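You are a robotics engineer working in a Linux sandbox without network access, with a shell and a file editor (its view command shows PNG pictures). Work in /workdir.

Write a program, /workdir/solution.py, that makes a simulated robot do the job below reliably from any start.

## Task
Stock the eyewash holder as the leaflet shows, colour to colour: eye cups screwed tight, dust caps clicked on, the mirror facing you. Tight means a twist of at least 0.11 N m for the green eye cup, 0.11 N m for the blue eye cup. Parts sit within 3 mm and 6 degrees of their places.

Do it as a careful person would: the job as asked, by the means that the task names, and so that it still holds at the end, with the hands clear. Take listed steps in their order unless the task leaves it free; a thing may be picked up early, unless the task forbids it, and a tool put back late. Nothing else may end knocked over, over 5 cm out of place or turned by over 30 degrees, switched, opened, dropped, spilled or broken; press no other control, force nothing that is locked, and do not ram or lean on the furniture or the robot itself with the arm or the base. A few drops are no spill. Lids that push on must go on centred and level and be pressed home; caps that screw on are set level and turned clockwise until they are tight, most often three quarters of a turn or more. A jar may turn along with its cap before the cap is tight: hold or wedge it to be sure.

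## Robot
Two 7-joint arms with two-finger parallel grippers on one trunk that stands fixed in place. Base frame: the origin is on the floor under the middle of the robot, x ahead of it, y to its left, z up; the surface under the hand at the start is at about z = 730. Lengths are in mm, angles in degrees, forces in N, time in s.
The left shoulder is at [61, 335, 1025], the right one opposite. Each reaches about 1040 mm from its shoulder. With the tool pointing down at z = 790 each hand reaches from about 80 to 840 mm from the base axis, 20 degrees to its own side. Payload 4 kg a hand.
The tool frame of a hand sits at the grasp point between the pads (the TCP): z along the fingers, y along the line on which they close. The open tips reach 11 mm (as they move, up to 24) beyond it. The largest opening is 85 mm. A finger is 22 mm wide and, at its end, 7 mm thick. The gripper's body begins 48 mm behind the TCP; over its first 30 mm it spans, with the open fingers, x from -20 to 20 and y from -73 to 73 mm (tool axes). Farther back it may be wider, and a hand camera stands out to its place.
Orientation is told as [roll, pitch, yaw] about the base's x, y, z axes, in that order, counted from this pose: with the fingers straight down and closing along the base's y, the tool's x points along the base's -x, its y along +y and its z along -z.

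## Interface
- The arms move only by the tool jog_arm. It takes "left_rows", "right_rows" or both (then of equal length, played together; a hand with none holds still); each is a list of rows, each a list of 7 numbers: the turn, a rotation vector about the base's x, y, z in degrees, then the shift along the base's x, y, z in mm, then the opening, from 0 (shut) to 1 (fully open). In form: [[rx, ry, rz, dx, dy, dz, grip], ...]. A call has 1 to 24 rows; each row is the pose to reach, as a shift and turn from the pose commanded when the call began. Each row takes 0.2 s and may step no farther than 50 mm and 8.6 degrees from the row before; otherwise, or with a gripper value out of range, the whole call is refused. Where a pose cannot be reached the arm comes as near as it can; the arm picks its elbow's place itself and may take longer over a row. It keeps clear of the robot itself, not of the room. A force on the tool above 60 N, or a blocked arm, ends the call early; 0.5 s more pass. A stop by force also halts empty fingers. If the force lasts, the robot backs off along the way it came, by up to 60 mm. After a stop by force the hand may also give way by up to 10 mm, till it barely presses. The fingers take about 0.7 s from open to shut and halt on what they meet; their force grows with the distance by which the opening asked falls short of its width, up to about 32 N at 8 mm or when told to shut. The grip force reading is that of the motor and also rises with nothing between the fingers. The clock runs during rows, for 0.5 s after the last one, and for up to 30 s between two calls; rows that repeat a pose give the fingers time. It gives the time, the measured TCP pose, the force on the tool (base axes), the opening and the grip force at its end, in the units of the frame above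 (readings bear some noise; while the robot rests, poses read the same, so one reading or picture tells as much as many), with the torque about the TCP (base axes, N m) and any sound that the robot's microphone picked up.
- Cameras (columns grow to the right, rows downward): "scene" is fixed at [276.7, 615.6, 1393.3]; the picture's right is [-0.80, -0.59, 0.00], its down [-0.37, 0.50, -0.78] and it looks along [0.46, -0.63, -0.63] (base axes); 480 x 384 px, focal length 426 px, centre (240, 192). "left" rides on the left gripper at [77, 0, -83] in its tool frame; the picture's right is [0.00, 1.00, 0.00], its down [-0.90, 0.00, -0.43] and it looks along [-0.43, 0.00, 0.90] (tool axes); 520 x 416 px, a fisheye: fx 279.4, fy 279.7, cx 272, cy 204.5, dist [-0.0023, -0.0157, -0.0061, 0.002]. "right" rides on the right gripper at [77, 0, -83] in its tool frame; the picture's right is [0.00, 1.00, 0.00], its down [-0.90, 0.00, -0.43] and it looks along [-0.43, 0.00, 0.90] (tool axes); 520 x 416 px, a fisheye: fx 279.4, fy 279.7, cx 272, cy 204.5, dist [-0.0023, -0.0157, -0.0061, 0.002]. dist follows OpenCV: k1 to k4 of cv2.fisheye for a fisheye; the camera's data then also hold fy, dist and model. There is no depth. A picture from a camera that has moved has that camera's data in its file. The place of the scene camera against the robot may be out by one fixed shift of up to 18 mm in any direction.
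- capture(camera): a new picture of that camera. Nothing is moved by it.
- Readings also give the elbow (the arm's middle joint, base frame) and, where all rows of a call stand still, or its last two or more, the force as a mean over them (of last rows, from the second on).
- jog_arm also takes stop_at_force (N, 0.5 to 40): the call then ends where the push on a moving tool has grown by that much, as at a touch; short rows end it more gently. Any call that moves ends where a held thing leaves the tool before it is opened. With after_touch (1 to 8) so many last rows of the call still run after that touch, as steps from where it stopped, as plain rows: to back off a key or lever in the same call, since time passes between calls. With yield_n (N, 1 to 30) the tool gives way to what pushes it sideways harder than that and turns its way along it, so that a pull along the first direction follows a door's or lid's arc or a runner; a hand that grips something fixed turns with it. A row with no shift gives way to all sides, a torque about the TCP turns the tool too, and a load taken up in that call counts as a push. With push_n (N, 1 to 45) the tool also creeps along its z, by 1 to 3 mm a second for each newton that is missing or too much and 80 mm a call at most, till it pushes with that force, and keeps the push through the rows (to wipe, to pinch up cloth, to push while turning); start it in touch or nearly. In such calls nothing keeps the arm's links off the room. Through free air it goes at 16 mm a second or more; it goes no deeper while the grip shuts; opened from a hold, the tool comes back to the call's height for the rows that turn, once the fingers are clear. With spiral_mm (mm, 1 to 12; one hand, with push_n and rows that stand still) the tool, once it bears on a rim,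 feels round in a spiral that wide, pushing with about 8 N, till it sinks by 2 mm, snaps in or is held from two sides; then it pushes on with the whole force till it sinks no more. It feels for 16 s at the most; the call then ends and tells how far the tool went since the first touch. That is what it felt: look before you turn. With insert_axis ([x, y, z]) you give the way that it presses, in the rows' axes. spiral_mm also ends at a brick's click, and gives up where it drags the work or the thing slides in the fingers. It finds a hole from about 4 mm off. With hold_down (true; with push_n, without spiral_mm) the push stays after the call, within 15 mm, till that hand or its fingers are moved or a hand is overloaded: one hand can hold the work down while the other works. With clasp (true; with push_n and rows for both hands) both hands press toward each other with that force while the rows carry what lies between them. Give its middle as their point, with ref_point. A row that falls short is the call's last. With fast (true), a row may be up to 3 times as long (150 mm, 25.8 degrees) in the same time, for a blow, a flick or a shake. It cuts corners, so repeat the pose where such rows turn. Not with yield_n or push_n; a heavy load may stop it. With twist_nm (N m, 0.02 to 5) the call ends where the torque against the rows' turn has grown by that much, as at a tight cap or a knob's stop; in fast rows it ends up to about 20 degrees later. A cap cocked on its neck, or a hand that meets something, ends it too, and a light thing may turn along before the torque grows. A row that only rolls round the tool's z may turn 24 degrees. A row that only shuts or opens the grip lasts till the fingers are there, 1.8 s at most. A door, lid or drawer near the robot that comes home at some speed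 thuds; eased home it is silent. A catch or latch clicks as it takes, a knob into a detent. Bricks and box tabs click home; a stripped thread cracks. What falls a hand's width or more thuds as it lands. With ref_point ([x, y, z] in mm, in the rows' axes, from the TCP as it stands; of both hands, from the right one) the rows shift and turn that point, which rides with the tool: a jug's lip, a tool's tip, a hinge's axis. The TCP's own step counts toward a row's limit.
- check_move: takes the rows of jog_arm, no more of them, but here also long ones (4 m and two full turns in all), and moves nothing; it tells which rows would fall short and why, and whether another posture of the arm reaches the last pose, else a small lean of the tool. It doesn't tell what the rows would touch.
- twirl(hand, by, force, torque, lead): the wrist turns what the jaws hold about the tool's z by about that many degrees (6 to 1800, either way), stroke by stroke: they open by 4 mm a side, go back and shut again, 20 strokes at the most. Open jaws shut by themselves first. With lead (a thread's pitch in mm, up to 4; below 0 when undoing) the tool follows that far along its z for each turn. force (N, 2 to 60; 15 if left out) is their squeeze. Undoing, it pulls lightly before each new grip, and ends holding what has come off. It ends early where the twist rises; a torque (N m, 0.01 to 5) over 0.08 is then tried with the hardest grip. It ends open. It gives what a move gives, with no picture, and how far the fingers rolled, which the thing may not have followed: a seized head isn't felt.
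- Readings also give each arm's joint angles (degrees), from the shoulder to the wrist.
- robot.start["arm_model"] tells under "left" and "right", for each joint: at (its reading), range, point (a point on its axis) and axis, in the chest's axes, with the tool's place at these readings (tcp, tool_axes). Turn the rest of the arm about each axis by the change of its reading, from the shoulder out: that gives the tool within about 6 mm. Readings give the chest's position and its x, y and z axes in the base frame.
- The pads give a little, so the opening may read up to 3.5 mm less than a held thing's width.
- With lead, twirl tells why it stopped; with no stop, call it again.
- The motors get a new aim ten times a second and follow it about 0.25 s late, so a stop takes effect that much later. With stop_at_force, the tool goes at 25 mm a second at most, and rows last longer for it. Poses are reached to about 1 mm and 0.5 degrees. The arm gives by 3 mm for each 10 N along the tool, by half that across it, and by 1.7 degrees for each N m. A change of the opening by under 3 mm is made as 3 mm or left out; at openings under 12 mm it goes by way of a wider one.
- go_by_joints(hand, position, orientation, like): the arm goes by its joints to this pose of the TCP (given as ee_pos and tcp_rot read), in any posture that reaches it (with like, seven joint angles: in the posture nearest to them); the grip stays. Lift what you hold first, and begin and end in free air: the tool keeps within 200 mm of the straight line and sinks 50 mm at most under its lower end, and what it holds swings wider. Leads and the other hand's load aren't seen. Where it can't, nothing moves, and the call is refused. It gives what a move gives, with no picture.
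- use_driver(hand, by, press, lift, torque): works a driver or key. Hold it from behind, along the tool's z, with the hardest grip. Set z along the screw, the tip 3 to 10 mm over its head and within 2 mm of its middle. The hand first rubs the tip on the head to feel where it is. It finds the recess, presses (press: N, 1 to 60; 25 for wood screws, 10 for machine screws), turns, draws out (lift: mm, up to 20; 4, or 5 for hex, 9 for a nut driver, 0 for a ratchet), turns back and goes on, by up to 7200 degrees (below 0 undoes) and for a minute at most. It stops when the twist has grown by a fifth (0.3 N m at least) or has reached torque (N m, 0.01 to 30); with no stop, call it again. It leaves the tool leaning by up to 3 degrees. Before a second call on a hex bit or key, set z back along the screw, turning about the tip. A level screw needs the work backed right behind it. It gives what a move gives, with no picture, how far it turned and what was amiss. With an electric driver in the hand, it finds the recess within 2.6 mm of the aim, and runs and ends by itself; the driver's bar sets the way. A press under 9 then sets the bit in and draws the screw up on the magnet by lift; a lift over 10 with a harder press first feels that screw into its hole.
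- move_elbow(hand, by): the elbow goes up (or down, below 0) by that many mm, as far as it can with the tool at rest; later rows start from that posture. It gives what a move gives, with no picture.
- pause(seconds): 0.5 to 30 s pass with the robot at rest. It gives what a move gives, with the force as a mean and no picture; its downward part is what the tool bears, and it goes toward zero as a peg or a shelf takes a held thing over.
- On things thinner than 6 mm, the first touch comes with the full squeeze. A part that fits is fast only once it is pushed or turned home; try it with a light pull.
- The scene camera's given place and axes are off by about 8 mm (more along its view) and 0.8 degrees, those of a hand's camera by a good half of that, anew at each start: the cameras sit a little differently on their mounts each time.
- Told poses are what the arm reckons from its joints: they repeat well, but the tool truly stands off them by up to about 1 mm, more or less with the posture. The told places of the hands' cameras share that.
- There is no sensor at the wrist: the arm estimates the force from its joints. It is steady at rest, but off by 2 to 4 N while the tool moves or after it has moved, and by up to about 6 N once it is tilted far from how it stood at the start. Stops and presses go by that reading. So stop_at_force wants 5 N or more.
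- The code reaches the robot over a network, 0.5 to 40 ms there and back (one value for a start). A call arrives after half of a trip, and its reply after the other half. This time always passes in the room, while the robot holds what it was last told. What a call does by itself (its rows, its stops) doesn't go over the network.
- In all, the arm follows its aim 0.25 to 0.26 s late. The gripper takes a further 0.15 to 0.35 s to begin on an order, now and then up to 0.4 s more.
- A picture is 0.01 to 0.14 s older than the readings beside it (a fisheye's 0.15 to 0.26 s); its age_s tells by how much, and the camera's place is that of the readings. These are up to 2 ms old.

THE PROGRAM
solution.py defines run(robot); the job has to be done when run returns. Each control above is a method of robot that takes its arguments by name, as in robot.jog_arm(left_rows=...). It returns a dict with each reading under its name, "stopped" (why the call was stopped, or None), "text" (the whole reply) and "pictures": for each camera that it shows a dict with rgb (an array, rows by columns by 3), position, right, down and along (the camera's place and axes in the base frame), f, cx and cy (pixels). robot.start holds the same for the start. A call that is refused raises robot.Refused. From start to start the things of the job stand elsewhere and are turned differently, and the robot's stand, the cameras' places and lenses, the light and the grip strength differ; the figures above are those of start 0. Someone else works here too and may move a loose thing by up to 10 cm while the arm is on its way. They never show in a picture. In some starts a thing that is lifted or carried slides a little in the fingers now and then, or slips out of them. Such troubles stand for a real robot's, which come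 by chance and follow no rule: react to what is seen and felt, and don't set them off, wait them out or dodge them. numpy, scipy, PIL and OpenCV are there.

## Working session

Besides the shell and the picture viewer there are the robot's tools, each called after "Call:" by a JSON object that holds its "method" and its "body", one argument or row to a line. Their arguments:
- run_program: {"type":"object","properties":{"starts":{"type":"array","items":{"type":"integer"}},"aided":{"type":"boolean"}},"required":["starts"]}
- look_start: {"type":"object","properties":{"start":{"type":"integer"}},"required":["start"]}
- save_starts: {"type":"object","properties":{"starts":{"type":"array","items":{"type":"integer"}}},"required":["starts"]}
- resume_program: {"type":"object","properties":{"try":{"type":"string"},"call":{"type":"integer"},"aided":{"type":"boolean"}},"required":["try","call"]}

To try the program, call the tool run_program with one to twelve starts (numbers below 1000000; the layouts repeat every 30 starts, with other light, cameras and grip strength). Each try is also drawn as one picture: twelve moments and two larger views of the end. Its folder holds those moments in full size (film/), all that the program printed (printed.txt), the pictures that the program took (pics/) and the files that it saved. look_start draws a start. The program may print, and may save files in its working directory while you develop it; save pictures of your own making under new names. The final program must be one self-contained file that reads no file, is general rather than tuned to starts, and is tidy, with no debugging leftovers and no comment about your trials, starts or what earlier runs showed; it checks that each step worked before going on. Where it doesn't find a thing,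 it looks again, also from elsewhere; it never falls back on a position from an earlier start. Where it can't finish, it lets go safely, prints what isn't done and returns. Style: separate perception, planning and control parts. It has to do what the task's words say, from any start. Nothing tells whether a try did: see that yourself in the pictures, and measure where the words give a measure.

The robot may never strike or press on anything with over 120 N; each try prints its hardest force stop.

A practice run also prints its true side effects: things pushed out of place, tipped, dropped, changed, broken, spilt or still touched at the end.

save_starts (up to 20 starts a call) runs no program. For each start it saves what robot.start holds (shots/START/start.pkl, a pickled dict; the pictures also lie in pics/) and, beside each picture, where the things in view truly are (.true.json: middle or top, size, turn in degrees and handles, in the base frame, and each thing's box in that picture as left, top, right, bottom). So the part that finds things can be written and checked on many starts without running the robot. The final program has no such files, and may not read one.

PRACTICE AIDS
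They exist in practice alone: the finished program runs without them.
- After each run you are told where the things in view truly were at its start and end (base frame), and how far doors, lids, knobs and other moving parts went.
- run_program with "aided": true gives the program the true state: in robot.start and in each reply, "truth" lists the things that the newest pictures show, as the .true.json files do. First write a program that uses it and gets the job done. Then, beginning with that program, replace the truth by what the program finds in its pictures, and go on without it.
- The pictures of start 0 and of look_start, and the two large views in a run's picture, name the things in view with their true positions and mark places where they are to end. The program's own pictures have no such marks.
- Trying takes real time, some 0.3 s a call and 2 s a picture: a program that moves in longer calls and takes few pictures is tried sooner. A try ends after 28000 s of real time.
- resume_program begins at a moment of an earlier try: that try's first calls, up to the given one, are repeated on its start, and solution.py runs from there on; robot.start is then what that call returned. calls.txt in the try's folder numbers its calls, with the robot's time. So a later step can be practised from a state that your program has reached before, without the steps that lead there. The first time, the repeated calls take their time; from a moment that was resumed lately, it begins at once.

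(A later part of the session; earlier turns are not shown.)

Call:
{"method": "run_program", "body": {
  "starts": [936,923,925,938],
  "aided": true
}}

```text
start 936: the program ran to its end; ended at 398 s after 257 calls; force stops 0; side effects: none; picture: runs/052_start936/film.png
truly, at the start (base frame, mm): eyewash holder middle [666.0, -90.0, 786.0], turned -166.0 degrees; green eyewash bottle middle [818.0, 70.0, 795.0], turned -152.0 degrees; pink pod middle [584.0, 297.0, 775.0], turned -101.0 degrees; pink pod middle [594.0, 346.0, 775.0], turned -101.0 degrees; pink pod middle [633.0, 287.0, 775.0], turned -101.0 degrees; pink pod middle [643.0, 336.0, 775.0], turned -101.0 degrees; eye pad pack middle [695.0, 303.0, 765.0], turned -101.0 degrees; blue eyewash bottle middle [794.0, -326.0, 795.0], turned 48.0 degrees; yellow pod middle [530.0, -347.0, 775.0], turned -93.0 degrees; yellow pod middle [527.0, -397.0, 775.0], turned -93.0 degrees; yellow pod middle [580.0, -350.0, 775.0], turned -93.0 degrees; yellow pod middle [577.0, -400.0, 775.0], turned -93.0 degrees; eye pad pack middle [636.0, -381.0, 765.0], turned -93.0 degrees; mirror middle [751.0, 297.0, 793.0], turned -101.0 degrees; green eye cup middle [650.0, 212.0, 755.0], turned -101.0 degrees; green dust cap middle [579.0, 231.0, 743.0], turned -101.0 degrees
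truly, at the end (base frame, mm): eyewash holder middle [582.0, -20.0, 786.0], turned -90.0 degrees; green eyewash bottle middle [599.0, 92.0, 803.0], turned 34.0 degrees; pink pod middle [584.0, 297.0, 775.0], turned -101.0 degrees; pink pod middle [593.0, 346.0, 775.0], turned -101.0 degrees; pink pod middle [633.0, 287.0, 775.0], turned -101.0 degrees; pink pod middle [643.0, 337.0, 775.0], turned -101.0 degrees; eye pad pack middle [695.0, 304.0, 765.0], turned -101.0 degrees; blue eyewash bottle middle [598.0, -132.0, 803.0], turned 130.0 degrees; yellow pod middle [530.0, -347.0, 775.0], turned -93.0 degrees; yellow pod middle [527.0, -397.0, 775.0], turned -93.0 degrees; yellow pod middle [580.0, -350.0, 775.0], turned -93.0 degrees; yellow pod middle [577.0, -400.0, 775.0], turned -93.0 degrees; eye pad pack middle [636.0, -381.0, 765.0], turned -93.0 degrees; mirror middle [751.0, 297.0, 793.0], turned -101.0 degrees; green eye cup middle [650.0, 213.0, 755.0], turned -101.0 degrees; green dust cap middle [579.0, 231.0, 743.0], turned -101.0 degrees
green bottle: dropped for the test.
blue bottle: dropped for the test.
The holder is stocked.
time 398.4 cpu 24

start 923: the program ran to its end; ended at 353 s after 223 calls; force stops 0; side effects: none; picture: runs/052_start923/film.png
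truly, at the start (base frame, mm): eyewash holder middle [661.0, 57.0, 786.0], turned 164.0 degrees; green eyewash bottle middle [904.0, 318.0, 795.0], turned -154.0 degrees; pink pod middle [546.0, 348.0, 775.0], turned -93.0 degrees; pink pod middle [549.0, 398.0, 775.0], turned -93.0 degrees; pink pod middle [596.0, 346.0, 775.0], turned -93.0 degrees; pink pod middle [599.0, 395.0, 775.0], turned -93.0 degrees; eye pad pack middle [655.0, 370.0, 765.0], turned -93.0 degrees; blue eyewash bottle middle [820.0, -116.0, 795.0], turned -72.0 degrees; yellow pod middle [556.0, -307.0, 775.0], turned -88.0 degrees; yellow pod middle [558.0, -357.0, 775.0], turned -88.0 degrees; yellow pod middle [606.0, -306.0, 775.0], turned -88.0 degrees; yellow pod middle [608.0, -356.0, 775.0], turned -88.0 degrees; eye pad pack middle [665.0, -332.0, 765.0], turned -88.0 degrees; mirror middle [712.0, 372.0, 793.0], turned -93.0 degrees; green eye cup middle [624.0, 274.0, 755.0], turned -93.0 degrees; green dust cap middle [550.0, 282.0, 743.0], turned -93.0 degrees
truly, at the end (base frame, mm): eyewash holder middle [581.0, 8.0, 786.0], turned -90.0 degrees; green eyewash bottle middle [597.0, 120.0, 803.0], turned -56.0 degrees; pink pod middle [546.0, 348.0, 775.0], turned -93.0 degrees; pink pod middle [549.0, 398.0, 775.0], turned -93.0 degrees; pink pod middle [596.0, 346.0, 775.0], turned -93.0 degrees; pink pod middle [599.0, 395.0, 775.0], turned -93.0 degrees; eye pad pack middle [655.0, 370.0, 765.0], turned -93.0 degrees; blue eyewash bottle middle [597.0, -103.0, 803.0], turned 99.0 degrees; yellow pod middle [556.0, -307.0, 775.0], turned -88.0 degrees; yellow pod middle [558.0, -357.0, 775.0], turned -88.0 degrees; yellow pod middle [606.0, -306.0, 775.0], turned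 -88.0 degrees; yellow pod middle [608.0, -356.0, 775.0], turned -88.0 degrees; eye pad pack middle [665.0, -332.0, 765.0], turned -88.0 degrees; mirror middle [712.0, 372.0, 793.0], turned -93.0 degrees; green eye cup middle [624.0, 274.0, 755.0], turned -93.0 degrees; green dust cap middle [550.0, 282.0, 743.0], turned -93.0 degrees
green bottle: dropped for the test.
blue bottle: dropped for the test.
The holder is stocked.
time 352.7 cpu 23

start 925: the program ran to its end; ended at 493 s after 330 calls; force stops 0; side effects: none; picture: runs/052_start925/film.png
truly, at the start (base frame, mm): eyewash holder middle [598.0, -58.0, 786.0], turned -152.0 degrees; green eyewash bottle middle [778.0, 270.0, 795.0], turned -16.0 degrees; pink pod middle [447.0, 243.0, 775.0], turned -95.0 degrees; pink pod middle [452.0, 292.0, 775.0], turned -95.0 degrees; pink pod middle [497.0, 238.0, 775.0], turned -95.0 degrees; pink pod middle [502.0, 288.0, 775.0], turned -95.0 degrees; eye pad pack middle [557.0, 260.0, 765.0], turned -95.0 degrees; blue eyewash bottle middle [634.0, -369.0, 799.0], turned -115.0 degrees; yellow pod middle [465.0, -336.0, 775.0], turned -97.0 degrees; yellow pod middle [459.0, -386.0, 775.0], turned -97.0 degrees; yellow pod middle [515.0, -342.0, 775.0], turned -97.0 degrees; yellow pod middle [509.0, -392.0, 775.0], turned -97.0 degrees; eye pad pack middle [569.0, -377.0, 765.0], turned -97.0 degrees; mirror middle [614.0, 260.0, 793.0], turned -95.0 degrees; green eye cup middle [522.0, 165.0, 755.0], turned -95.0 degrees; green dust cap middle [449.0, 176.0, 743.0], turned -95.0 degrees
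truly, at the end (base frame, mm): eyewash holder middle [582.0, -59.0, 786.0], turned -90.0 degrees; green eyewash bottle middle [599.0, 53.0, 803.0], turned 92.0 degrees; pink pod middle [447.0, 243.0, 775.0], turned -95.0 degrees; pink pod middle [452.0, 292.0, 775.0], turned -95.0 degrees; pink pod middle [497.0, 238.0, 775.0], turned -95.0 degrees; pink pod middle [502.0, 288.0, 775.0], turned -95.0 degrees; eye pad pack middle [557.0, 260.0, 765.0], turned -95.0 degrees; blue eyewash bottle middle [598.0, -172.0, 803.0], turned 172.0 degrees; yellow pod middle [465.0, -336.0, 775.0], turned -97.0 degrees; yellow pod middle [459.0, -386.0, 775.0], turned -97.0 degrees; yellow pod middle [515.0, -342.0, 775.0], turned -97.0 degrees; yellow pod middle [509.0, -392.0, 775.0], turned -97.0 degrees; eye pad pack middle [569.0, -377.0, 765.0], turned -97.0 degrees; mirror middle [614.0, 260.0, 793.0], turned -95.0 degrees; green eye cup middle [522.0, 165.0, 755.0], turned -95.0 degrees; green dust cap middle [449.0, 176.0, 743.0], turned -95.0 degrees
green bottle: dropped for the test.
green bottle: it slipped out of the fingers.
blue bottle: dropped for the test.
blue bottle: none is seen standing.
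The holder is stocked.
time 492.5 cpu 31

start 938: the program ran to its end; ended at 356 s after 229 calls; force stops 0; side effects: none; picture: runs/052_start938/film.png
truly, at the start (base frame, mm): eyewash holder middle [633.0, -36.0, 786.0], turned -2.0 degrees; green eyewash bottle middle [762.0, 321.0, 795.0], turned -50.0 degrees; pink pod middle [445.0, 299.0, 775.0], turned -91.0 degrees; pink pod middle [447.0, 349.0, 775.0], turned -91.0 degrees; pink pod middle [495.0, 298.0, 775.0], turned -91.0 degrees; pink pod middle [497.0, 348.0, 775.0], turned -91.0 degrees; eye pad pack middle [554.0, 324.0, 765.0], turned -91.0 degrees; blue eyewash bottle middle [695.0, -260.0, 795.0], turned -114.0 degrees; yellow pod middle [468.0, -297.0, 775.0], turned -81.0 degrees; yellow pod middle [476.0, -347.0, 775.0], turned -81.0 degrees; yellow pod middle [517.0, -289.0, 775.0], turned -81.0 degrees; yellow pod middle [525.0, -338.0, 775.0], turned -81.0 degrees; eye pad pack middle [579.0, -307.0, 765.0], turned -81.0 degrees; mirror middle [611.0, 328.0, 793.0], turned -91.0 degrees; green eye cup middle [526.0, 227.0, 755.0], turned -91.0 degrees; green dust cap middle [452.0, 233.0, 743.0], turned -91.0 degrees
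truly, at the end (base frame, mm): eyewash holder middle [562.0, 15.0, 786.0], turned -90.0 degrees; green eyewash bottle middle [578.0, 127.0, 803.0], turned 79.0 degrees; pink pod middle [445.0, 299.0, 775.0], turned -91.0 degrees; pink pod middle [447.0, 349.0, 775.0], turned -91.0 degrees; pink pod middle [495.0, 298.0, 775.0], turned -91.0 degrees; pink pod middle [497.0, 348.0, 775.0], turned -91.0 degrees; eye pad pack middle [554.0, 324.0, 765.0], turned -91.0 degrees; blue eyewash bottle middle [578.0, -97.0, 803.0], turned 18.0 degrees; yellow pod middle [468.0, -297.0, 775.0], turned -81.0 degrees; yellow pod middle [476.0, -347.0, 775.0], turned -81.0 degrees; yellow pod middle [517.0, -289.0, 775.0], turned -81.0 degrees; yellow pod middle [525.0, -338.0, 775.0], turned -81.0 degrees; eye pad pack middle [579.0, -307.0, 765.0], turned -81.0 degrees; mirror middle [611.0, 328.0, 793.0], turned -91.0 degrees; green eye cup middle [526.0, 227.0, 755.0], turned -91.0 degrees; green dust cap middle [452.0, 233.0, 743.0], turned -91.0 degrees
green bottle: dropped for the test.
blue bottle: dropped for the test.
The holder is stocked.
time 355.9 cpu 22
```

```bash
cd /workdir && ls runs | tail -8 && for d in runs/052_*; do echo == $d; cat $d/printed.txt | cut -c1-200 | head -20; grep -n -i "RAISE\|topple\|closely" $d/log.txt | cut -c1-220 | head -20; done
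```

```text
051_start948
051_start949
051_start950
051_start951
052_start923
052_start925
052_start936
052_start938
== runs/052_start923
green bottle: dropped for the test.
blue bottle: dropped for the test.
The holder is stocked.
time 352.7 cpu 23
15:[43 t=80 v9]   closely True [904.5 318.5 730. ] -90
21:[73 t=118 v15] survey [('holder', [582.0, 9.0], -90, 1.0), ('blue bottle', [822.0, -117.0], -90, 0.52), ('toppled green bottle', [747.0, 142.0], 140, 0.55), ('tray', [635.0, -299.0], -88, 0.7), ('tray', [623.0, 338.0]
22:[73 t=118 v15] RAISE [746.9 142.2 730. ] 140 (Transfer(hand='left', pitch=45, take=285, put=270, cost=1.875), None)
23:[76 t=127 v16]   follow toppled green bottle True score 0.48 sight 1.00 [745.9 142.  730. ] d [-1.  -0.2] yaw 139.6
25:[80 t=132 v17]   closely True [745.5 141.8 730. ] 140
33:[96 t=160 v19]   closely True [749.6 133.3 730. ] -175
54:[125 t=202 v24]   closely True [ 820.1 -116.6  730. ] -90
60:[157 t=243 v30] survey [('holder', [582.0, 9.0], -90, 1.0), ('green bottle', [598.0, 120.0], -90, 1.0), ('toppled blue bottle', [753.0, -88.0], 42, 0.52), ('tray', [635.0, -299.0], -88, 0.7), ('tray', [623.0, 338.0], 
61:[157 t=243 v30] RAISE [753.3 -87.7 730. ] 42 (Transfer(hand='left', pitch=-28, take=75, put=90, cost=1.875), None)
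62:[160 t=253 v31]   follow toppled blue bottle True score 0.52 sight 1.00 [752.5 -87.8 730. ] d [-0.8 -0.1] yaw 42.1
64:[164 t=258 v32]   closely True [753.  -89.2 730. ] 40
74:[191 t=304 v35]   closely True [857.9 -85.7 730. ] -90
== runs/052_start925
green bottle: dropped for the test.
green bottle: it slipped out of the fingers.
blue bottle: dropped for the test.
blue bottle: none is seen standing.
The holder is stocked.
time 492.5 cpu 31
15:[44 t=84 v9]   closely True [777.1 269.5 730. ] -90
21:[75 t=124 v15] survey [('holder', [582.0, -58.0], -90, 1.0), ('blue bottle', [634.0, -369.0], -97, 0.5), ('toppled green bottle', [766.0, 230.0], -60, 0.62), ('tray', [523.0, 228.0], -95, 0.59), ('tray', [543.0, -338.
22:[75 t=124 v15] RAISE [766.  229.7 730. ] -60 (Transfer(hand='left', pitch=15, take=90, put=90, cost=0.0), Pose(position=array([723.8, 118.8, 760.9]), heading=75.0, pitch=15, spin=0.0))
23:[78 t=133 v16]   follow toppled green bottle True score 0.40 sight 1.00 [766.4 230.5 730. ] d [0.4 0.8] yaw -60.6
25:[82 t=138 v17]   closely True [765.8 230.  730. ] -60
30:[89 t=150 v17] RAISE [724.2 120.5 730. ] -15 (Transfer(hand='left', pitch=-28, take=90, put=90, cost=0.0), None)
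32:[92 t=153 v18]   follow toppled green bottle True score 0.39 sight 1.00 [724.3 121.5 730. ] d [0.2 1. ] yaw -15.3
34:[96 t=158 v19]   closely True [723.4 119.  730. ] -16
40:[123 t=192 v25] survey [('holder', [582.0, -58.0], -90, 1.0), ('blue bottle', [634.0, -369.0], -97, 0.5), ('toppled green bottle', [720.0, 109.0], -16, 0.56), ('tray', [523.0, 228.0], -95, 0.59), ('tray', [543.0, -338
41:[123 t=192 v25] RAISE [719.5 108.8 730. ] -16 (Transfer(hand='left', pitch=-28, take=90, put=90, cost=0.0), None)
43:[126 t=201 v26]   follow toppled green bottle True score 0.43 sight 1.00 [718.5 108.5 730. ] d [-1.  -0.3] yaw -16.4
45:[130 t=206 v27]   closely True [718.  106.4 730. ] -17
53:[145 t=230 v29]   closely True [770.1 135.8 730. ] -31
74:[181 t=277 v34]   closely True [ 633.5 -369.1  734. ] -97
80:[214 t=321 v40] survey [('holder', [582.0, -59.0], -90, 1.0), ('green bottle', [599.0, 54.0], -90, 1.0), ('toppled blue bottle', [738.0, -63.0], -6, 0.55), ('tray', [523.0, 228.0], -95, 0.59), ('tray', [543.0, -338.0]
81:[214 t=321 v40] RAISE [737.9 -62.8 730. ] -6 (Transfer(hand='left', pitch=-45, take=90, put=90, cost=0.0), None)
82:[217 t=331 v41]   follow toppled blue bottle True score 0.38 sight 0.83 [737.7 -62.3 730. ] d [-0.3  0.5] yaw -6.3
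84:[221 t=336 v42]   closely False [737.7 -62.3 730. ] -6
85:[222 t=337 v42] RAISE [737.7 -62.3 730. ] -6 (Transfer(hand='left', pitch=-45, take=90, put=90, cost=0.0), None)
86:[225 t=339 v43]   follow toppled blue bottle True score 0.37 sight 0.84 [737.5 -61.9 730. ] d [-0.1  0.4] yaw -6.4
== runs/052_start936
green bottle: dropped for the test.
blue bottle: dropped for the test.
The holder is stocked.
time 398.4 cpu 24
15:[49 t=88 v9]   closely True [817.8  69.6 730. ] -90
21:[83 t=132 v15] survey [('holder', [583.0, -20.0], -90, 1.0), ('blue bottle', [797.0, -326.0], -90, 0.56), ('toppled green bottle', [745.0, 79.0], 153, 0.55), ('tray', [608.0, -345.0], -93, 0.67), ('tray', [658.0, 276.
22:[83 t=132 v15] RAISE [745.1  78.9 730. ] 153 (Transfer(hand='right', pitch=-28, take=90, put=90, cost=0.0), None)
23:[86 t=143 v16]   follow toppled green bottle True score 0.49 sight 1.00 [745.   78.1 730. ] d [-0.1 -0.8] yaw 152.8
25:[91 t=149 v17]   closely True [745.4  79.9 730. ] 153
33:[110 t=186 v19]   closely True [824.6  29.7 730. ] -117
54:[147 t=235 v24]   closely True [ 793.9 -325.9  730. ] -90
60:[179 t=276 v30] survey [('holder', [583.0, -20.0], -90, 1.0), ('green bottle', [600.0, 92.0], -90, 1.0), ('toppled blue bottle', [760.0, -98.0], 118, 0.55), ('tray', [608.0, -345.0], -93, 0.67), ('tray', [658.0, 276.0
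61:[179 t=276 v30] RAISE [759.9 -98.1 730. ] 118 (Transfer(hand='right', pitch=15, take=270, put=270, cost=0.0), Pose(position=array([733.8, -46.2, 760.9]), heading=75.0, pitch=15, spin=0.0))
62:[183 t=287 v31]   follow toppled blue bottle True score 0.49 sight 1.00 [760.  -97.8 730. ] d [0.1 0.2] yaw 117.2
64:[188 t=293 v32]   closely True [759.  -98.3 730. ] 117
69:[198 t=308 v32] RAISE [735.  -44.8 730. ] 164 (Transfer(hand='right', pitch=-28, take=90, put=90, cost=0.0), None)
70:[202 t=316 v33]   follow toppled blue bottle True score 0.46 sight 1.00 [735.7 -43.5 730. ] d [0.7 1.3] yaw 164.9
72:[206 t=322 v34]   closely True [735.6 -42.3 730. ] 165
80:[224 t=350 v36]   closely True [793.8 -75.4 730. ] -135
== runs/052_start938
green bottle: dropped for the test.
blue bottle: dropped for the test.
The holder is stocked.
time 355.9 cpu 22
15:[48 t=87 v9]   closely True [762.3 320.7 730. ] -90
21:[80 t=130 v15] survey [('holder', [562.0, 15.0], -90, 1.0), ('blue bottle', [697.0, -260.0], -90, 0.54), ('toppled green bottle', [745.0, 135.0], 141, 0.56), ('tray', [543.0, -279.0], -81, 0.6), ('tray', [523.0, 291.0
22:[80 t=130 v15] RAISE [744.5 135.2 730. ] 141 (Transfer(hand='left', pitch=-28, take=90, put=90, cost=0.0), None)
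23:[83 t=141 v16]   follow toppled green bottle True score 0.47 sight 0.99 [743.4 134.7 730. ] d [-1.1 -0.4] yaw 140.6
25:[87 t=146 v17]   closely True [744.2 135.9 730. ] 141
33:[102 t=173 v19]   closely True [739.2 134.8 730. ] -174
54:[135 t=219 v24]   closely True [ 695.6 -260.2  730. ] -90
60:[166 t=261 v30] survey [('holder', [562.0, 15.0], -90, 1.0), ('green bottle', [578.0, 128.0], -90, 1.0), ('toppled blue bottle', [743.0, -187.0], 177, 0.55), ('tray', [543.0, -279.0], -81, 0.6), ('tray', [523.0, 291.0
61:[166 t=261 v30] RAISE [ 742.9 -187.2  730. ] 177 (Transfer(hand='right', pitch=-28, take=90, put=90, cost=0.0), None)
62:[169 t=269 v31]   follow toppled blue bottle True score 0.46 sight 0.96 [ 742.  -188.4  730. ] d [-1.  -1.2] yaw 176.7
64:[173 t=274 v32]   closely True [ 742.3 -186.4  730. ] 176
72:[190 t=300 v34]   closely True [ 738.9 -195.5  730. ] -153
```

```bash
cd /workdir && cat tmp/hook_topple.py && wc -l src/*.py
```

```text
_put = Job.put; _done = set()
def _put2(self, hand, slot):
    if slot in _done: return _put(self, hand, slot)
    _done.add(slot)
    rng = np.random.default_rng(int(abs(hand.pose.position[1]) / 7))
    for _ in range(200):
        p = hand.load.pose_for(vec(rng.uniform(720, 800), hand.side * rng.uniform(60, 260), TABLE + 8), rng.uniform(-90, 90))
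        d = rng.choice([-1, 1]); q = replace(p, pitch=p.pitch + 30 * d)
        c = Thing(TOPPLED[slot.kind], Frame.upright(*p.position[:2], TABLE, p.heading + 90 * d) @ Frame.upright(0, 66, 0))
        if max(strain(hand.name, x.raised(r)) for x in (p, q) for r in (0, 80)) < .7 and gap_between(c, self.scene.things(), 30) > 20 and clearance(q, 85, self.scene.things(), hand.load) > 5 and c.frame.origin[0] < 830: break
    self.go(hand, p); hand.move(q); hand.load = None; hand.grip(85); self.link.call('pause', seconds=1)
    raise Trouble("dropped for the test")
Job.put = _put2
_wrap(globals(), 'plan_raising', lambda r, part, *a: _say('RAISE', part.frame.origin, round(part.frame.yaw), r))
_wrap(Scene, 'follow_closely', lambda r, s, v, p: _say('  closely', r, p.frame.origin, round(p.frame.yaw)))
  174 src/a_geometry.py
  307 src/b_models.py
  545 src/c_perception.py
  428 src/d_planning.py
  190 src/e_control.py
  472 src/f_job.py
 2116 total
```

```bash
cd /workdir && cut -c1-220 runs/052_start938/log.txt | head -24; ls runs/052_start938; ls runs/050_start938; grep -n "holder" runs/050_start938/*.txt | head
```

```text
[1 t=9 v-1]   posture left
[2 t=18 v-1]   posture right
[12 t=28 v2] calibrate 3 [ 1.9  0.1  6.  -0.  -0.1  0.1] score 0.88
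[22 t=39 v5] calibrate 3 [0.8 2.9 9.5 0.2 0.2 0.1] score 0.91
[22 t=39 v5] survey [('holder', [635.0, -37.0], -2, 1.0), ('green bottle', [764.0, 322.0], -90, 0.58), ('blue bottle', [697.0, -260.0], -90, 0.54), ('tray', [543.0, -279.0], -81, 0.6), ('tray', [523.0, 291.0], -91, 0.56)
[26 t=52 v6]   follow holder True score 0.69 sight 0.85 [633.1 -37.9 730. ] d [-1.5 -0.4] yaw -2.0
[29 t=56 v6]   feel left False target [636.6  23.4 835.5] at [636.4  24.  835. ] F [-2.0, 0.4, -0.1]
[30 t=57 v6]   grip left 0.0 -> 8.0
[33 t=67 v6]   feel left False target [620.9  12.9 832.5] at [621.9  12.7 835.1] F [1.6, -1.2, -4.3]
[34 t=69 v6]   grip left 34 -> 33.6
[39 t=75 v7]   follow holder True score 0.81 sight 0.95 [561.6  14.4 730. ] d [1.6 0.4] yaw -89.8
[39 t=75 v7] choose green bottle [763.5 321.6 730. ] Transfer(hand='left', pitch=30, take=45, put=90, cost=4.225827013273202)
[43 t=81 v8]   follow green bottle True score 0.58 sight 1.00 [762.7 320.2 730. ] d [-0.8 -1.4] yaw -90.0
[46 t=86 v8]   feel left False target [762.  320.8 814.5] at [761.7 320.8 814.3] F [0.9, -0.8, 1.8]
[48 t=87 v9]   closely True [762.3 320.7 730. ] -90
[52 t=91 v9]   bring miss [-0.6  0.3] cmd-meas [0.5 0.8 0.4]
[53 t=93 v9]   grip left 0.0 -> 50.4
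[58 t=102 v9]   grip left 85 -> 84.8
[59 t=104 v9] PRINT green bottle: dropped for the test.
[60 t=106 v9]   feel left False target [765.7 165.5 867.1] at [766.1 164.9 867.4] F [-1.0, -0.9, -1.4]
[80 t=130 v15] survey [('holder', [562.0, 15.0], -90, 1.0), ('blue bottle', [697.0, -260.0], -90, 0.54), ('toppled green bottle', [745.0, 135.0], 141, 0.56), ('tray', [543.0, -279.0], -81, 0.6), ('tray', [523.0, 291.0], 
[80 t=130 v15] RAISE [744.5 135.2 730. ] 141 (Transfer(hand='left', pitch=-28, take=90, put=90, cost=0.0), None)
[83 t=141 v16]   follow toppled green bottle True score 0.47 sight 0.99 [743.4 134.7 730. ] d [-1.1 -0.4] yaw 140.6
[85 t=145 v16]   feel left False target [741.9 133.  761.5] at [742.5 132.7 760.7] F [-0.9, 0.2, 1.5]
calls.txt
film
film.png
joints.txt
log.txt
pics
printed.txt
solution.py
views.pkl
calls.txt
film
film.png
pics
printed.txt
solution.py
runs/050_start938/printed.txt:18:The holder is stocked.
```

```bash
cd /workdir && cat src/f_job.py
```

```text
# ======================================================================================
# The job
# ======================================================================================

ATTEMPTS = 3
CUP_TORQUE = 0.2
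CAP_FORCE = 51.0


class Job:
    """Stocks the holder step by step, and checks each step before the next."""

    def __init__(self, robot):
        self.link = Link(robot)
        self.hands = {name: Hand(self.link, name) for name in SIDE}
        self.scene = Scene()
        self.slots = leaflet()
        self.aims = {slot: itertools.cycle(AIMS) for slot in self.slots}

    def run(self):
        """Do the job and return the names of what could not be done."""
        try:
            self.work()
        except Exception as error:  # whatever it was, the hands have to be cleared
            print(f"Cannot go on: {error}.")
        self.clear_hands()
        return [slot.name for slot in self.missing()]

    def work(self):
        self.get_ready()
        self.persist("turning the holder", self.turn_holder)
        for _ in range(2):
            for slot in self.missing():
                if slot.base is None or slot.base in self.scene.stocked:
                    self.persist(slot.name, self.stock, slot)
            self.inspect()
            if not self.missing():
                return
            self.survey()

    def missing(self):
        return [slot for slot in self.slots if slot not in self.scene.stocked]

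    def persist(self, name, step, *arguments):
        """Try a step; after trouble, clear the hands, look at everything anew and try again."""
        for _ in range(ATTEMPTS):
            try:
                step(*arguments)
                return
            except Trouble as trouble:
                print(f"{name}: {trouble}.")
                self.clear_hands()
                self.survey()

    # ---- Getting about

    def other(self, hand):
        return self.hands["right" if hand.name == "left" else "left"]

    def go(self, hand, pose, opening=None):
        """Bring a hand to a pose by a clear way."""
        things = self.scene.things()
        things.append(Thing(gripper(int(self.other(hand).width)), self.other(hand).frame))
        width = min(FULL_OPENING, hand.width if hand.load else max(hand.width, opening or 0))
        hand.move(*route_or_detour(hand.name, hand.pose, pose, width, things, hand.load), opening=opening)

    def park(self, hand):
        """Bring a hand home, in the working posture."""
        if sum(hand.pose.gap(home(hand.name))) > 1:
            self.go(hand, home(hand.name))
        if hand.flipped:
            hand.take_posture(home(hand.name))

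    def use(self, name):
        """An empty hand to work with, once the other one is out of the way."""
        hand = self.hands[name]
        if hand.load:
            raise Trouble(f"the {name} hand still holds the {hand.load.kind.name}")
        self.park(self.other(hand))
        if hand.flipped:
            self.park(hand)
        return hand

    def clear_hands(self):
        for hand in sorted(self.hands.values(), key=lambda hand: hand.load is not None):
            self.let_go(hand)

    def let_go(self, hand):
        """Put down what a hand may hold and bring it home; if it is stuck, go home by the joints first."""
        for _ in range(ATTEMPTS):
            try:
                if hand.pose.position[2] < TABLE + 220:
                    hand.come_free()
                if hand.load:
                    self.set_down(hand)
                self.park(hand)
                return
            except Trouble as trouble:
                print(f"Clearing the {hand.name} hand: {trouble}.")
            with suppress(Trouble):
                hand.move(drawn_in(hand.name, hand.pose.raised(max(0.0, 1020 - hand.pose.position[2]))))
            with suppress(Trouble):
                hand.take_posture(home(hand.name))

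    def set_down(self, hand, pose=None):
        """Put the part in a hand on a bare part of the table; the mirror needs its stand."""
        scene, load = self.scene, hand.load
        if load.kind is MIRROR:
            self.return_to_stand(hand)
        else:
            pose = pose or free_spot(hand.name, load, hand.pose, scene.trays, scene.things())
            self.go(hand, pose.raised(30))
            hand.feel(pose.raised(-self.pushed_up(hand) if load.kind is PACK else -25))
        frame = load.thing(hand.frame).frame
        scene.loose.append(Thing(load.kind, Frame.upright(*frame.origin[:2], scene.floor_at(frame.origin), frame.yaw)))
        self.release(hand, load.kind)

    def return_to_stand(self, hand):
        source = hand.load.source
        for aim in STAND_AIMS:
            pose = source.shifted(about_z(source.heading) @ aim)
            self.go(hand, pose.raised(MIRROR.stand + 12))
            hand.bring(np.zeros(3), pose.position)
            hand.feel(hand.pose.raised(-MIRROR.stand - 18))
            if hand.frame.origin[2] < source.position[2] + 0.6 * MIRROR.stand:
                return
        raise Trouble("the mirror does not go back into its stand")

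    # ---- Finding things

    def look_from(self, name, poses):
        hand, views = self.use(name), []
        for pose in poses:
            self.go(hand, pose, FULL_OPENING)
            views.append(hand.look())
        return views

    def get_ready(self):
        """Take up the working posture, get to know the cameras, and find everything."""
        for hand in self.hands.values():
            hand.take_posture(home(hand.name))
        self.survey([view for name in SIDE for view in self.calibrate_camera(name)])

    def calibrate_camera(self, name):
        """Calibrate a hand's camera on views of the table, and give these views."""
        camera, views = self.hands[name].camera, []
        for poses in (survey_poses(name), further_poses(name)):
            views += self.look_from(name, poses)
            camera.grey = grey_from_table(views)
            camera.mount, score = calibrate(views)
            if score > 0.65:
                for view in views:
                    view.set_mount(camera.mount)
                return views
        raise Trouble(f"the {name} camera could not be calibrated")

    def look_further(self, find, views, what):
        """Add views from other places until a search succeeds."""
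        for name in SIDE:
            views = views + self.look_from(name, further_poses(name))
            if find(views):
                return
        raise Trouble(f"{what} could not be found")

    def survey(self, views=None):
        """Find the holder, the trays and the parts that are still loose."""
        views = views or [view for name in SIDE for view in self.look_from(name, survey_poses(name))]
        if not self.scene.find_holder(views):
            self.look_further(self.scene.find_holder, views, "the holder")
        if not self.scene.trays and not self.scene.find_trays(views):
            self.look_further(self.scene.find_trays, views, "the trays")
        wanted = Counter(slot.kind for slot in self.missing())
        if not self.scene.find_parts(views, wanted):
            with suppress(Trouble):
                self.look_further(lambda more: self.scene.find_parts(more, wanted), views, "some parts")

    def view_holder(self, name):
        """A view into the holder from the front."""
        view, = self.look_from(name, [viewing_pose(name, self.scene.holder)])
        if not self.scene.follow(view, self.scene.holder):
            raise Trouble("the holder is not where it was")
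        return view

    # ---- The steps

    def turn_holder(self):
        """Set the holder between the trays with its front toward the robot."""
        scene, handling = self.scene, HANDLING[HOLDER]
        for _ in range(ATTEMPTS + 1):
            plan = plan_holder_move(scene.holder, scene.trays, scene.loose)
            if plan is None:
                return
            hand, way = self.use(plan[0]), plan[1]
            self.go(hand, drawn_in(hand.name, way[0].raised(60)), handling.opening)
            planned = scene.holder.frame
            if not scene.follow(hand.look(), scene.holder):
                raise Trouble("the holder is not where it was")
            change = scene.holder.frame @ planned.inverse()
            if np.linalg.norm(change.out(way[0].position) - way[0].position) > 4 or abs(change.yaw) > 3:
                continue
            hand.move(way[0].raised(36))
            if hand.feel(way[0]):
                hand.move(hand.pose.raised(40))
                raise Trouble("the fingers met something on the way to the back plate")
            self.close_on(hand, handling)
            grip = hand.frame.inverse() @ scene.holder.frame
            try:
                hand.move(*(pose.raised(handling.lift + 6) for pose in way), step=15)
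            finally:
                hand.feel(hand.pose.raised(-handling.lift - 9), force=12)
                carried = hand.frame @ grip
                scene.put_holder(Frame.upright(*carried.origin[:2], TABLE, carried.yaw))
                hand.grip(handling.release)
                hand.move(hand.pose.raised(40))
            self.view_holder(hand.name)
        raise Trouble("the holder does not come to face the robot")

    def stock(self, slot):
        """Fill one slot."""
        if slot in self.scene.stocked:
            return
        hand = self.take(slot)
        heard = len(self.link.sounds)
        self.put(hand, slot)
        if slot.kind in CUPS.values():
            self.screw_on(hand, slot)
        elif slot.kind in CAPS.values():
            self.click_on(hand, slot, heard)
        else:
            if slot.kind in PODS.values():
                self.line_up(hand)
            self.leave(hand, slot)
        self.confirm(hand, slot)
        print(f"The {slot.name} is in place.")

    def seat(self, slot):
        """Where a slot's part has to go, by what was last seen of what it sits in or on."""
        if slot.base is None:
            return self.scene.holder.frame @ slot.seat
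        return self.scene.stocked[slot.base].frame @ slot.base.seat.inverse() @ slot.seat

    def rim(self, slot):
        """Where a slot's part is as it begins to enter its seat."""
        thread = THREAD_LENGTH if slot.kind in CUPS.values() else 0.0
        return self.seat(slot).shifted(UP * (HANDLING[slot.kind].depth + thread))

    def take(self, slot):
        """Pick up a part for a slot, and give the hand that holds it."""
        self.stand_up(slot.kind)
        parts = [part for part in self.scene.loose if part.kind is slot.kind]
        if not parts:
            raise Trouble("none is seen standing")
        for _ in range(ATTEMPTS + 1):
            part, transfer = choose_part(parts, slot, self.seat(slot), self.scene.things())
            hand = self.use(transfer.hand)
            if self.reach_for(hand, part, transfer):
                self.lift(hand, part, transfer)
                return hand
        raise Trouble("the fingers do not get around it")

    def stand_up(self, kind):
        """If a part of a kind has toppled, stand it up; it may have to be laid another way first."""
        scene = self.scene
        for _ in range(ATTEMPTS + 1):
            part = next((part for part in scene.loose if part.kind is TOPPLED.get(kind)), None)
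            if part is None:
                return
            transfer, laying_pose = plan_raising(part, scene.trays, scene.things(part))
            hand = self.use(transfer.hand)
            if self.reach_for(hand, part, transfer):
                self.lift(hand, part, transfer)
                if laying_pose is None:
                    hand.load = hand.load.stood_up()
                self.set_down(hand, laying_pose)

    def reach_for(self, hand, part, transfer):
        """Bring the open fingers around a part.  If it has been moved meanwhile, stay above and tell so."""
        scene, handling, planned = self.scene, HANDLING[part.kind], replace(part)
        grasp, entry = transfer.grasp(part), part.kind.height - handling.tips + 6
        self.go(hand, drawn_in(hand.name, grasp.raised(max(45, LOOKING_HEIGHT - grasp.position[2]))), handling.opening)
        if not scene.follow_around(hand.look(), part):
            raise Trouble("it is not where it was")
        if part.apart(planned) > 8:
            return False
        self.go(hand, transfer.grasp(part).raised(entry))
        if hand.feel(transfer.grasp(part)) or not scene.follow_closely(hand.look(), part):
            hand.move(hand.pose.raised(entry + 10))
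            return False
        hand.bring(np.zeros(3), transfer.grasp(part).position)
        return True

    def lift(self, hand, part, transfer):
        """Grip the part that the fingers are around, and lift it free."""
        handling, tool = HANDLING[part.kind], hand.frame
        self.close_on(hand, handling)
        hand.load = Load.taken(part, hand.pose, tool, transfer.put)
        self.scene.loose.remove(part)
        if part.kind is PACK:
            view = hand.look()
            hand.load = replace(hand.load, rise=rise_in_hand(view, hand.load.thing(view.tool)))
        hand.move(hand.pose.raised(handling.lift), step=10)

    def close_on(self, hand, handling):
        width = hand.grip(handling.squeeze)
        if not handling.holds(width):
            hand.grip(handling.opening)
            hand.move(hand.pose.raised(45))
            raise Trouble(f"the fingers closed on {width:.0f} mm instead of {handling.width:.0f}")

    def pushed_up(self, hand, view=None):
        """How far a pack has slid up in the fingers.  It is held so lightly that this may not be felt."""
        view = view or hand.look()
        return float(np.clip(rise_in_hand(view, hand.load.thing(view.tool)) - hand.load.rise, -25, 25))

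    def check_hold(self, hand, limit, view=None):
        """A pack tilts as it slides; beyond a limit it has to be taken anew."""
        if hand.load.kind is PACK and abs(self.pushed_up(hand, view)) > limit:
            raise Trouble("it has moved in the fingers")

    def look_while_holding(self, hand, slot):
        """Make sure that the part is still held, and measure anew where its seat is."""
        scene, view = self.scene, hand.look()
        if not HANDLING[slot.kind].holds(hand.width):
            hand.load = None
            raise Trouble("it slipped out of the fingers")
        self.check_hold(hand, 2.5, view)
        hiding = [hand.load.thing(view.tool)]
        seen = scene.follow(view, scene.holder, hiding)
        if slot.base is not None:
            seen = scene.follow(view, scene.stocked[slot.base], hiding)
        return seen

    def put(self, hand, slot):
        """Bring the part in the hand into its seat."""
        handling, hover = HANDLING[slot.kind], 12 if slot.base is None else 25

        def over_rim(height):
            return hand.load.pose_in(hand.name, self.rim(slot)).raised(height)

        def gap_to_rim():
            return hand.load.thing(hand.frame).frame.origin[2] - self.rim(slot).origin[2]

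        def take_aim(aim):
            hand.bring(hand.load.grip.origin, self.rim(slot).origin + about_z(hand.pose.heading) @ aim)

        self.go(hand, drawn_in(hand.name, over_rim(max(hover + 30, TABLE + 120 - self.rim(slot).origin[2]))))
        seen = self.look_while_holding(hand, slot)
        self.go(hand, over_rim(handling.slack))
        if handling.slack > hover:
            take_aim(AIMS[0])
            if hand.feel(hand.pose.raised(hover - handling.slack), force=8, step=2):  # it has slid down in the fingers
                hand.load = hand.load.slid(gap_to_rim())
                hand.move(hand.pose.raised(hover), step=10)
        for aim in itertools.islice(self.aims[slot], len(AIMS)):
            if not (self.look_while_holding(hand, slot) or seen):
                raise Trouble("its place is not to be seen")
            hand.move(over_rim(8), step=10)
            take_aim(aim)
            self.lower(hand, slot)
            if gap_to_rim() < max(4 - handling.depth, -6):
                return
            hand.move(hand.pose.raised(hover - gap_to_rim()), step=10)
        raise Trouble("it does not go in")

    def lower(self, hand, slot):
        """Lower a part until it bears.  The holder's rims are passed slowly, lest they turn it in the fingers."""
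        end = hand.pose.raised(-HANDLING[slot.kind].depth - 14)
        if slot.base is not None or not hand.feel(hand.pose.raised(-16), force=7, step=1):
            self.check_hold(hand, 2.5)
            hand.feel(end, force=7)
            self.check_hold(hand, 9)

    def line_up(self, hand):
        """Turn a pod in its socket until its tab lies along the row, if there is room for that."""
        view, load = hand.look(), hand.load
        pod = load.thing(view.tool)
        turn = tab_turn(view, pod)
        turned = replace(hand.pose, heading=hand.pose.heading - turn)
        turned = turned.shifted((hand.pose.axes - turned.axes) @ load.grip.origin)
        way = [hand.pose, turned, turned.raised(60)]
        if abs(turn) > 3 and passable(hand.name, way, HANDLING[load.kind].release, self.scene.things(), None, 1.5):
            hand.move(turned, step=10)

    def release(self, hand, kind):
        hand.load = None
        hand.grip(HANDLING[kind].release)
        hand.move(hand.pose.raised(kind.height - HANDLING[kind].tips + 25), step=15)

    def leave(self, hand, slot):
        """Let go of a part that is in its seat."""
        self.scene.stocked[slot] = Thing(slot.kind, self.seat(slot))
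        self.release(hand, slot.kind)

    def screw_on(self, hand, slot):
        """Tighten the cup that rests on its bottle, while the other hand holds the bottle."""
        helper = self.other(hand)
        swing, near, hold = steadying_poses(helper.name, self.scene.stocked[slot.base])
        self.go(helper, swing, 70)
        self.go(helper, near)
        try:
            helper.move(hold, step=15)
            helper.grip(0)
            self.tighten(hand, slot)
        finally:
            helper.grip(70)
            helper.move(near, step=15)
            helper.move(swing)
        self.park(helper)

    def tighten(self, hand, slot):
        """A cup that stops early, turns on and on or comes off at a light pull is taken off again."""
        load, hand.load, heading = hand.load, None, hand.pose.heading
        rolled, tight = hand.screw(1.6 * THREAD_TURN, CUP_TORQUE)
        if tight and rolled > 0.8 * THREAD_TURN and hand.tug():
            self.leave(hand, slot)
        else:
            hand.screw(-rolled - 90, 2 * CUP_TORQUE)
            hand.grip(0)
            if hand.feel(hand.pose.raised(25)):
                raise Trouble("it neither screws tight nor comes off")
            hand.load = load
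        hand.move(replace(hand.pose, heading=heading))
        if hand.load:
            raise Trouble("it does not screw tight")

    def click_on(self, hand, slot, heard):
        """Press the cap home with the shut fingertips.  A cap that does not click is taken off again."""
        def clicked():
            return any("snap" in sound or "click" in sound for sound in self.link.sounds[heard:])

        holding, load = hand.pose, hand.load
        self.release(hand, slot.kind)
        above = hand.pose.at(self.seat(slot).out(UP * (slot.kind.height + fingertip(0) + 8)))
        hand.move(above.raised(6), opening=0)
        hand.grip(0)
        hand.feel(above.raised(-14))
        hand.press(CAP_FORCE, clicked)
        hand.move(above.raised(20))
        if not clicked():
            hand.grip(HANDLING[slot.kind].opening)
            hand.feel(holding)
            self.close_on(hand, HANDLING[slot.kind])
            hand.load = load
            hand.move(holding.raised(25), step=10)
            raise Trouble("it does not click")
        self.scene.stocked[slot] = Thing(slot.kind, self.seat(slot))

    def confirm(self, hand, slot):
        """See that the part is in its seat, if need be from a second place."""
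        scene, view, thing = self.scene, hand.look(), self.scene.stocked[slot]
        scene.follow(view, scene.holder)
        if not (scene.follow(view, thing) or scene.follow(self.view_holder(hand.name), thing)):
            del scene.stocked[slot]
            raise Trouble("it is not to be seen in its place")
        if slot.base is None and thing.apart(Thing(slot.kind, self.seat(slot))) > 4:
            scene.loose.append(scene.stocked.pop(slot))
            raise Trouble("it sits askew")

    def inspect(self):
        """Look the holder over with both cameras, and strike off what is no longer in it."""
        views = [self.view_holder(name) for name in SIDE]
        for slot, thing in list(self.scene.stocked.items()):
            if all(self.scene.misses(view, thing) for view in views):
                print(f"The {slot.name} is gone.")
                del self.scene.stocked[slot]


def run(robot):
    missing = Job(robot).run()
    print("Not done: " + ", ".join(missing) if missing else "The holder is stocked.")
```

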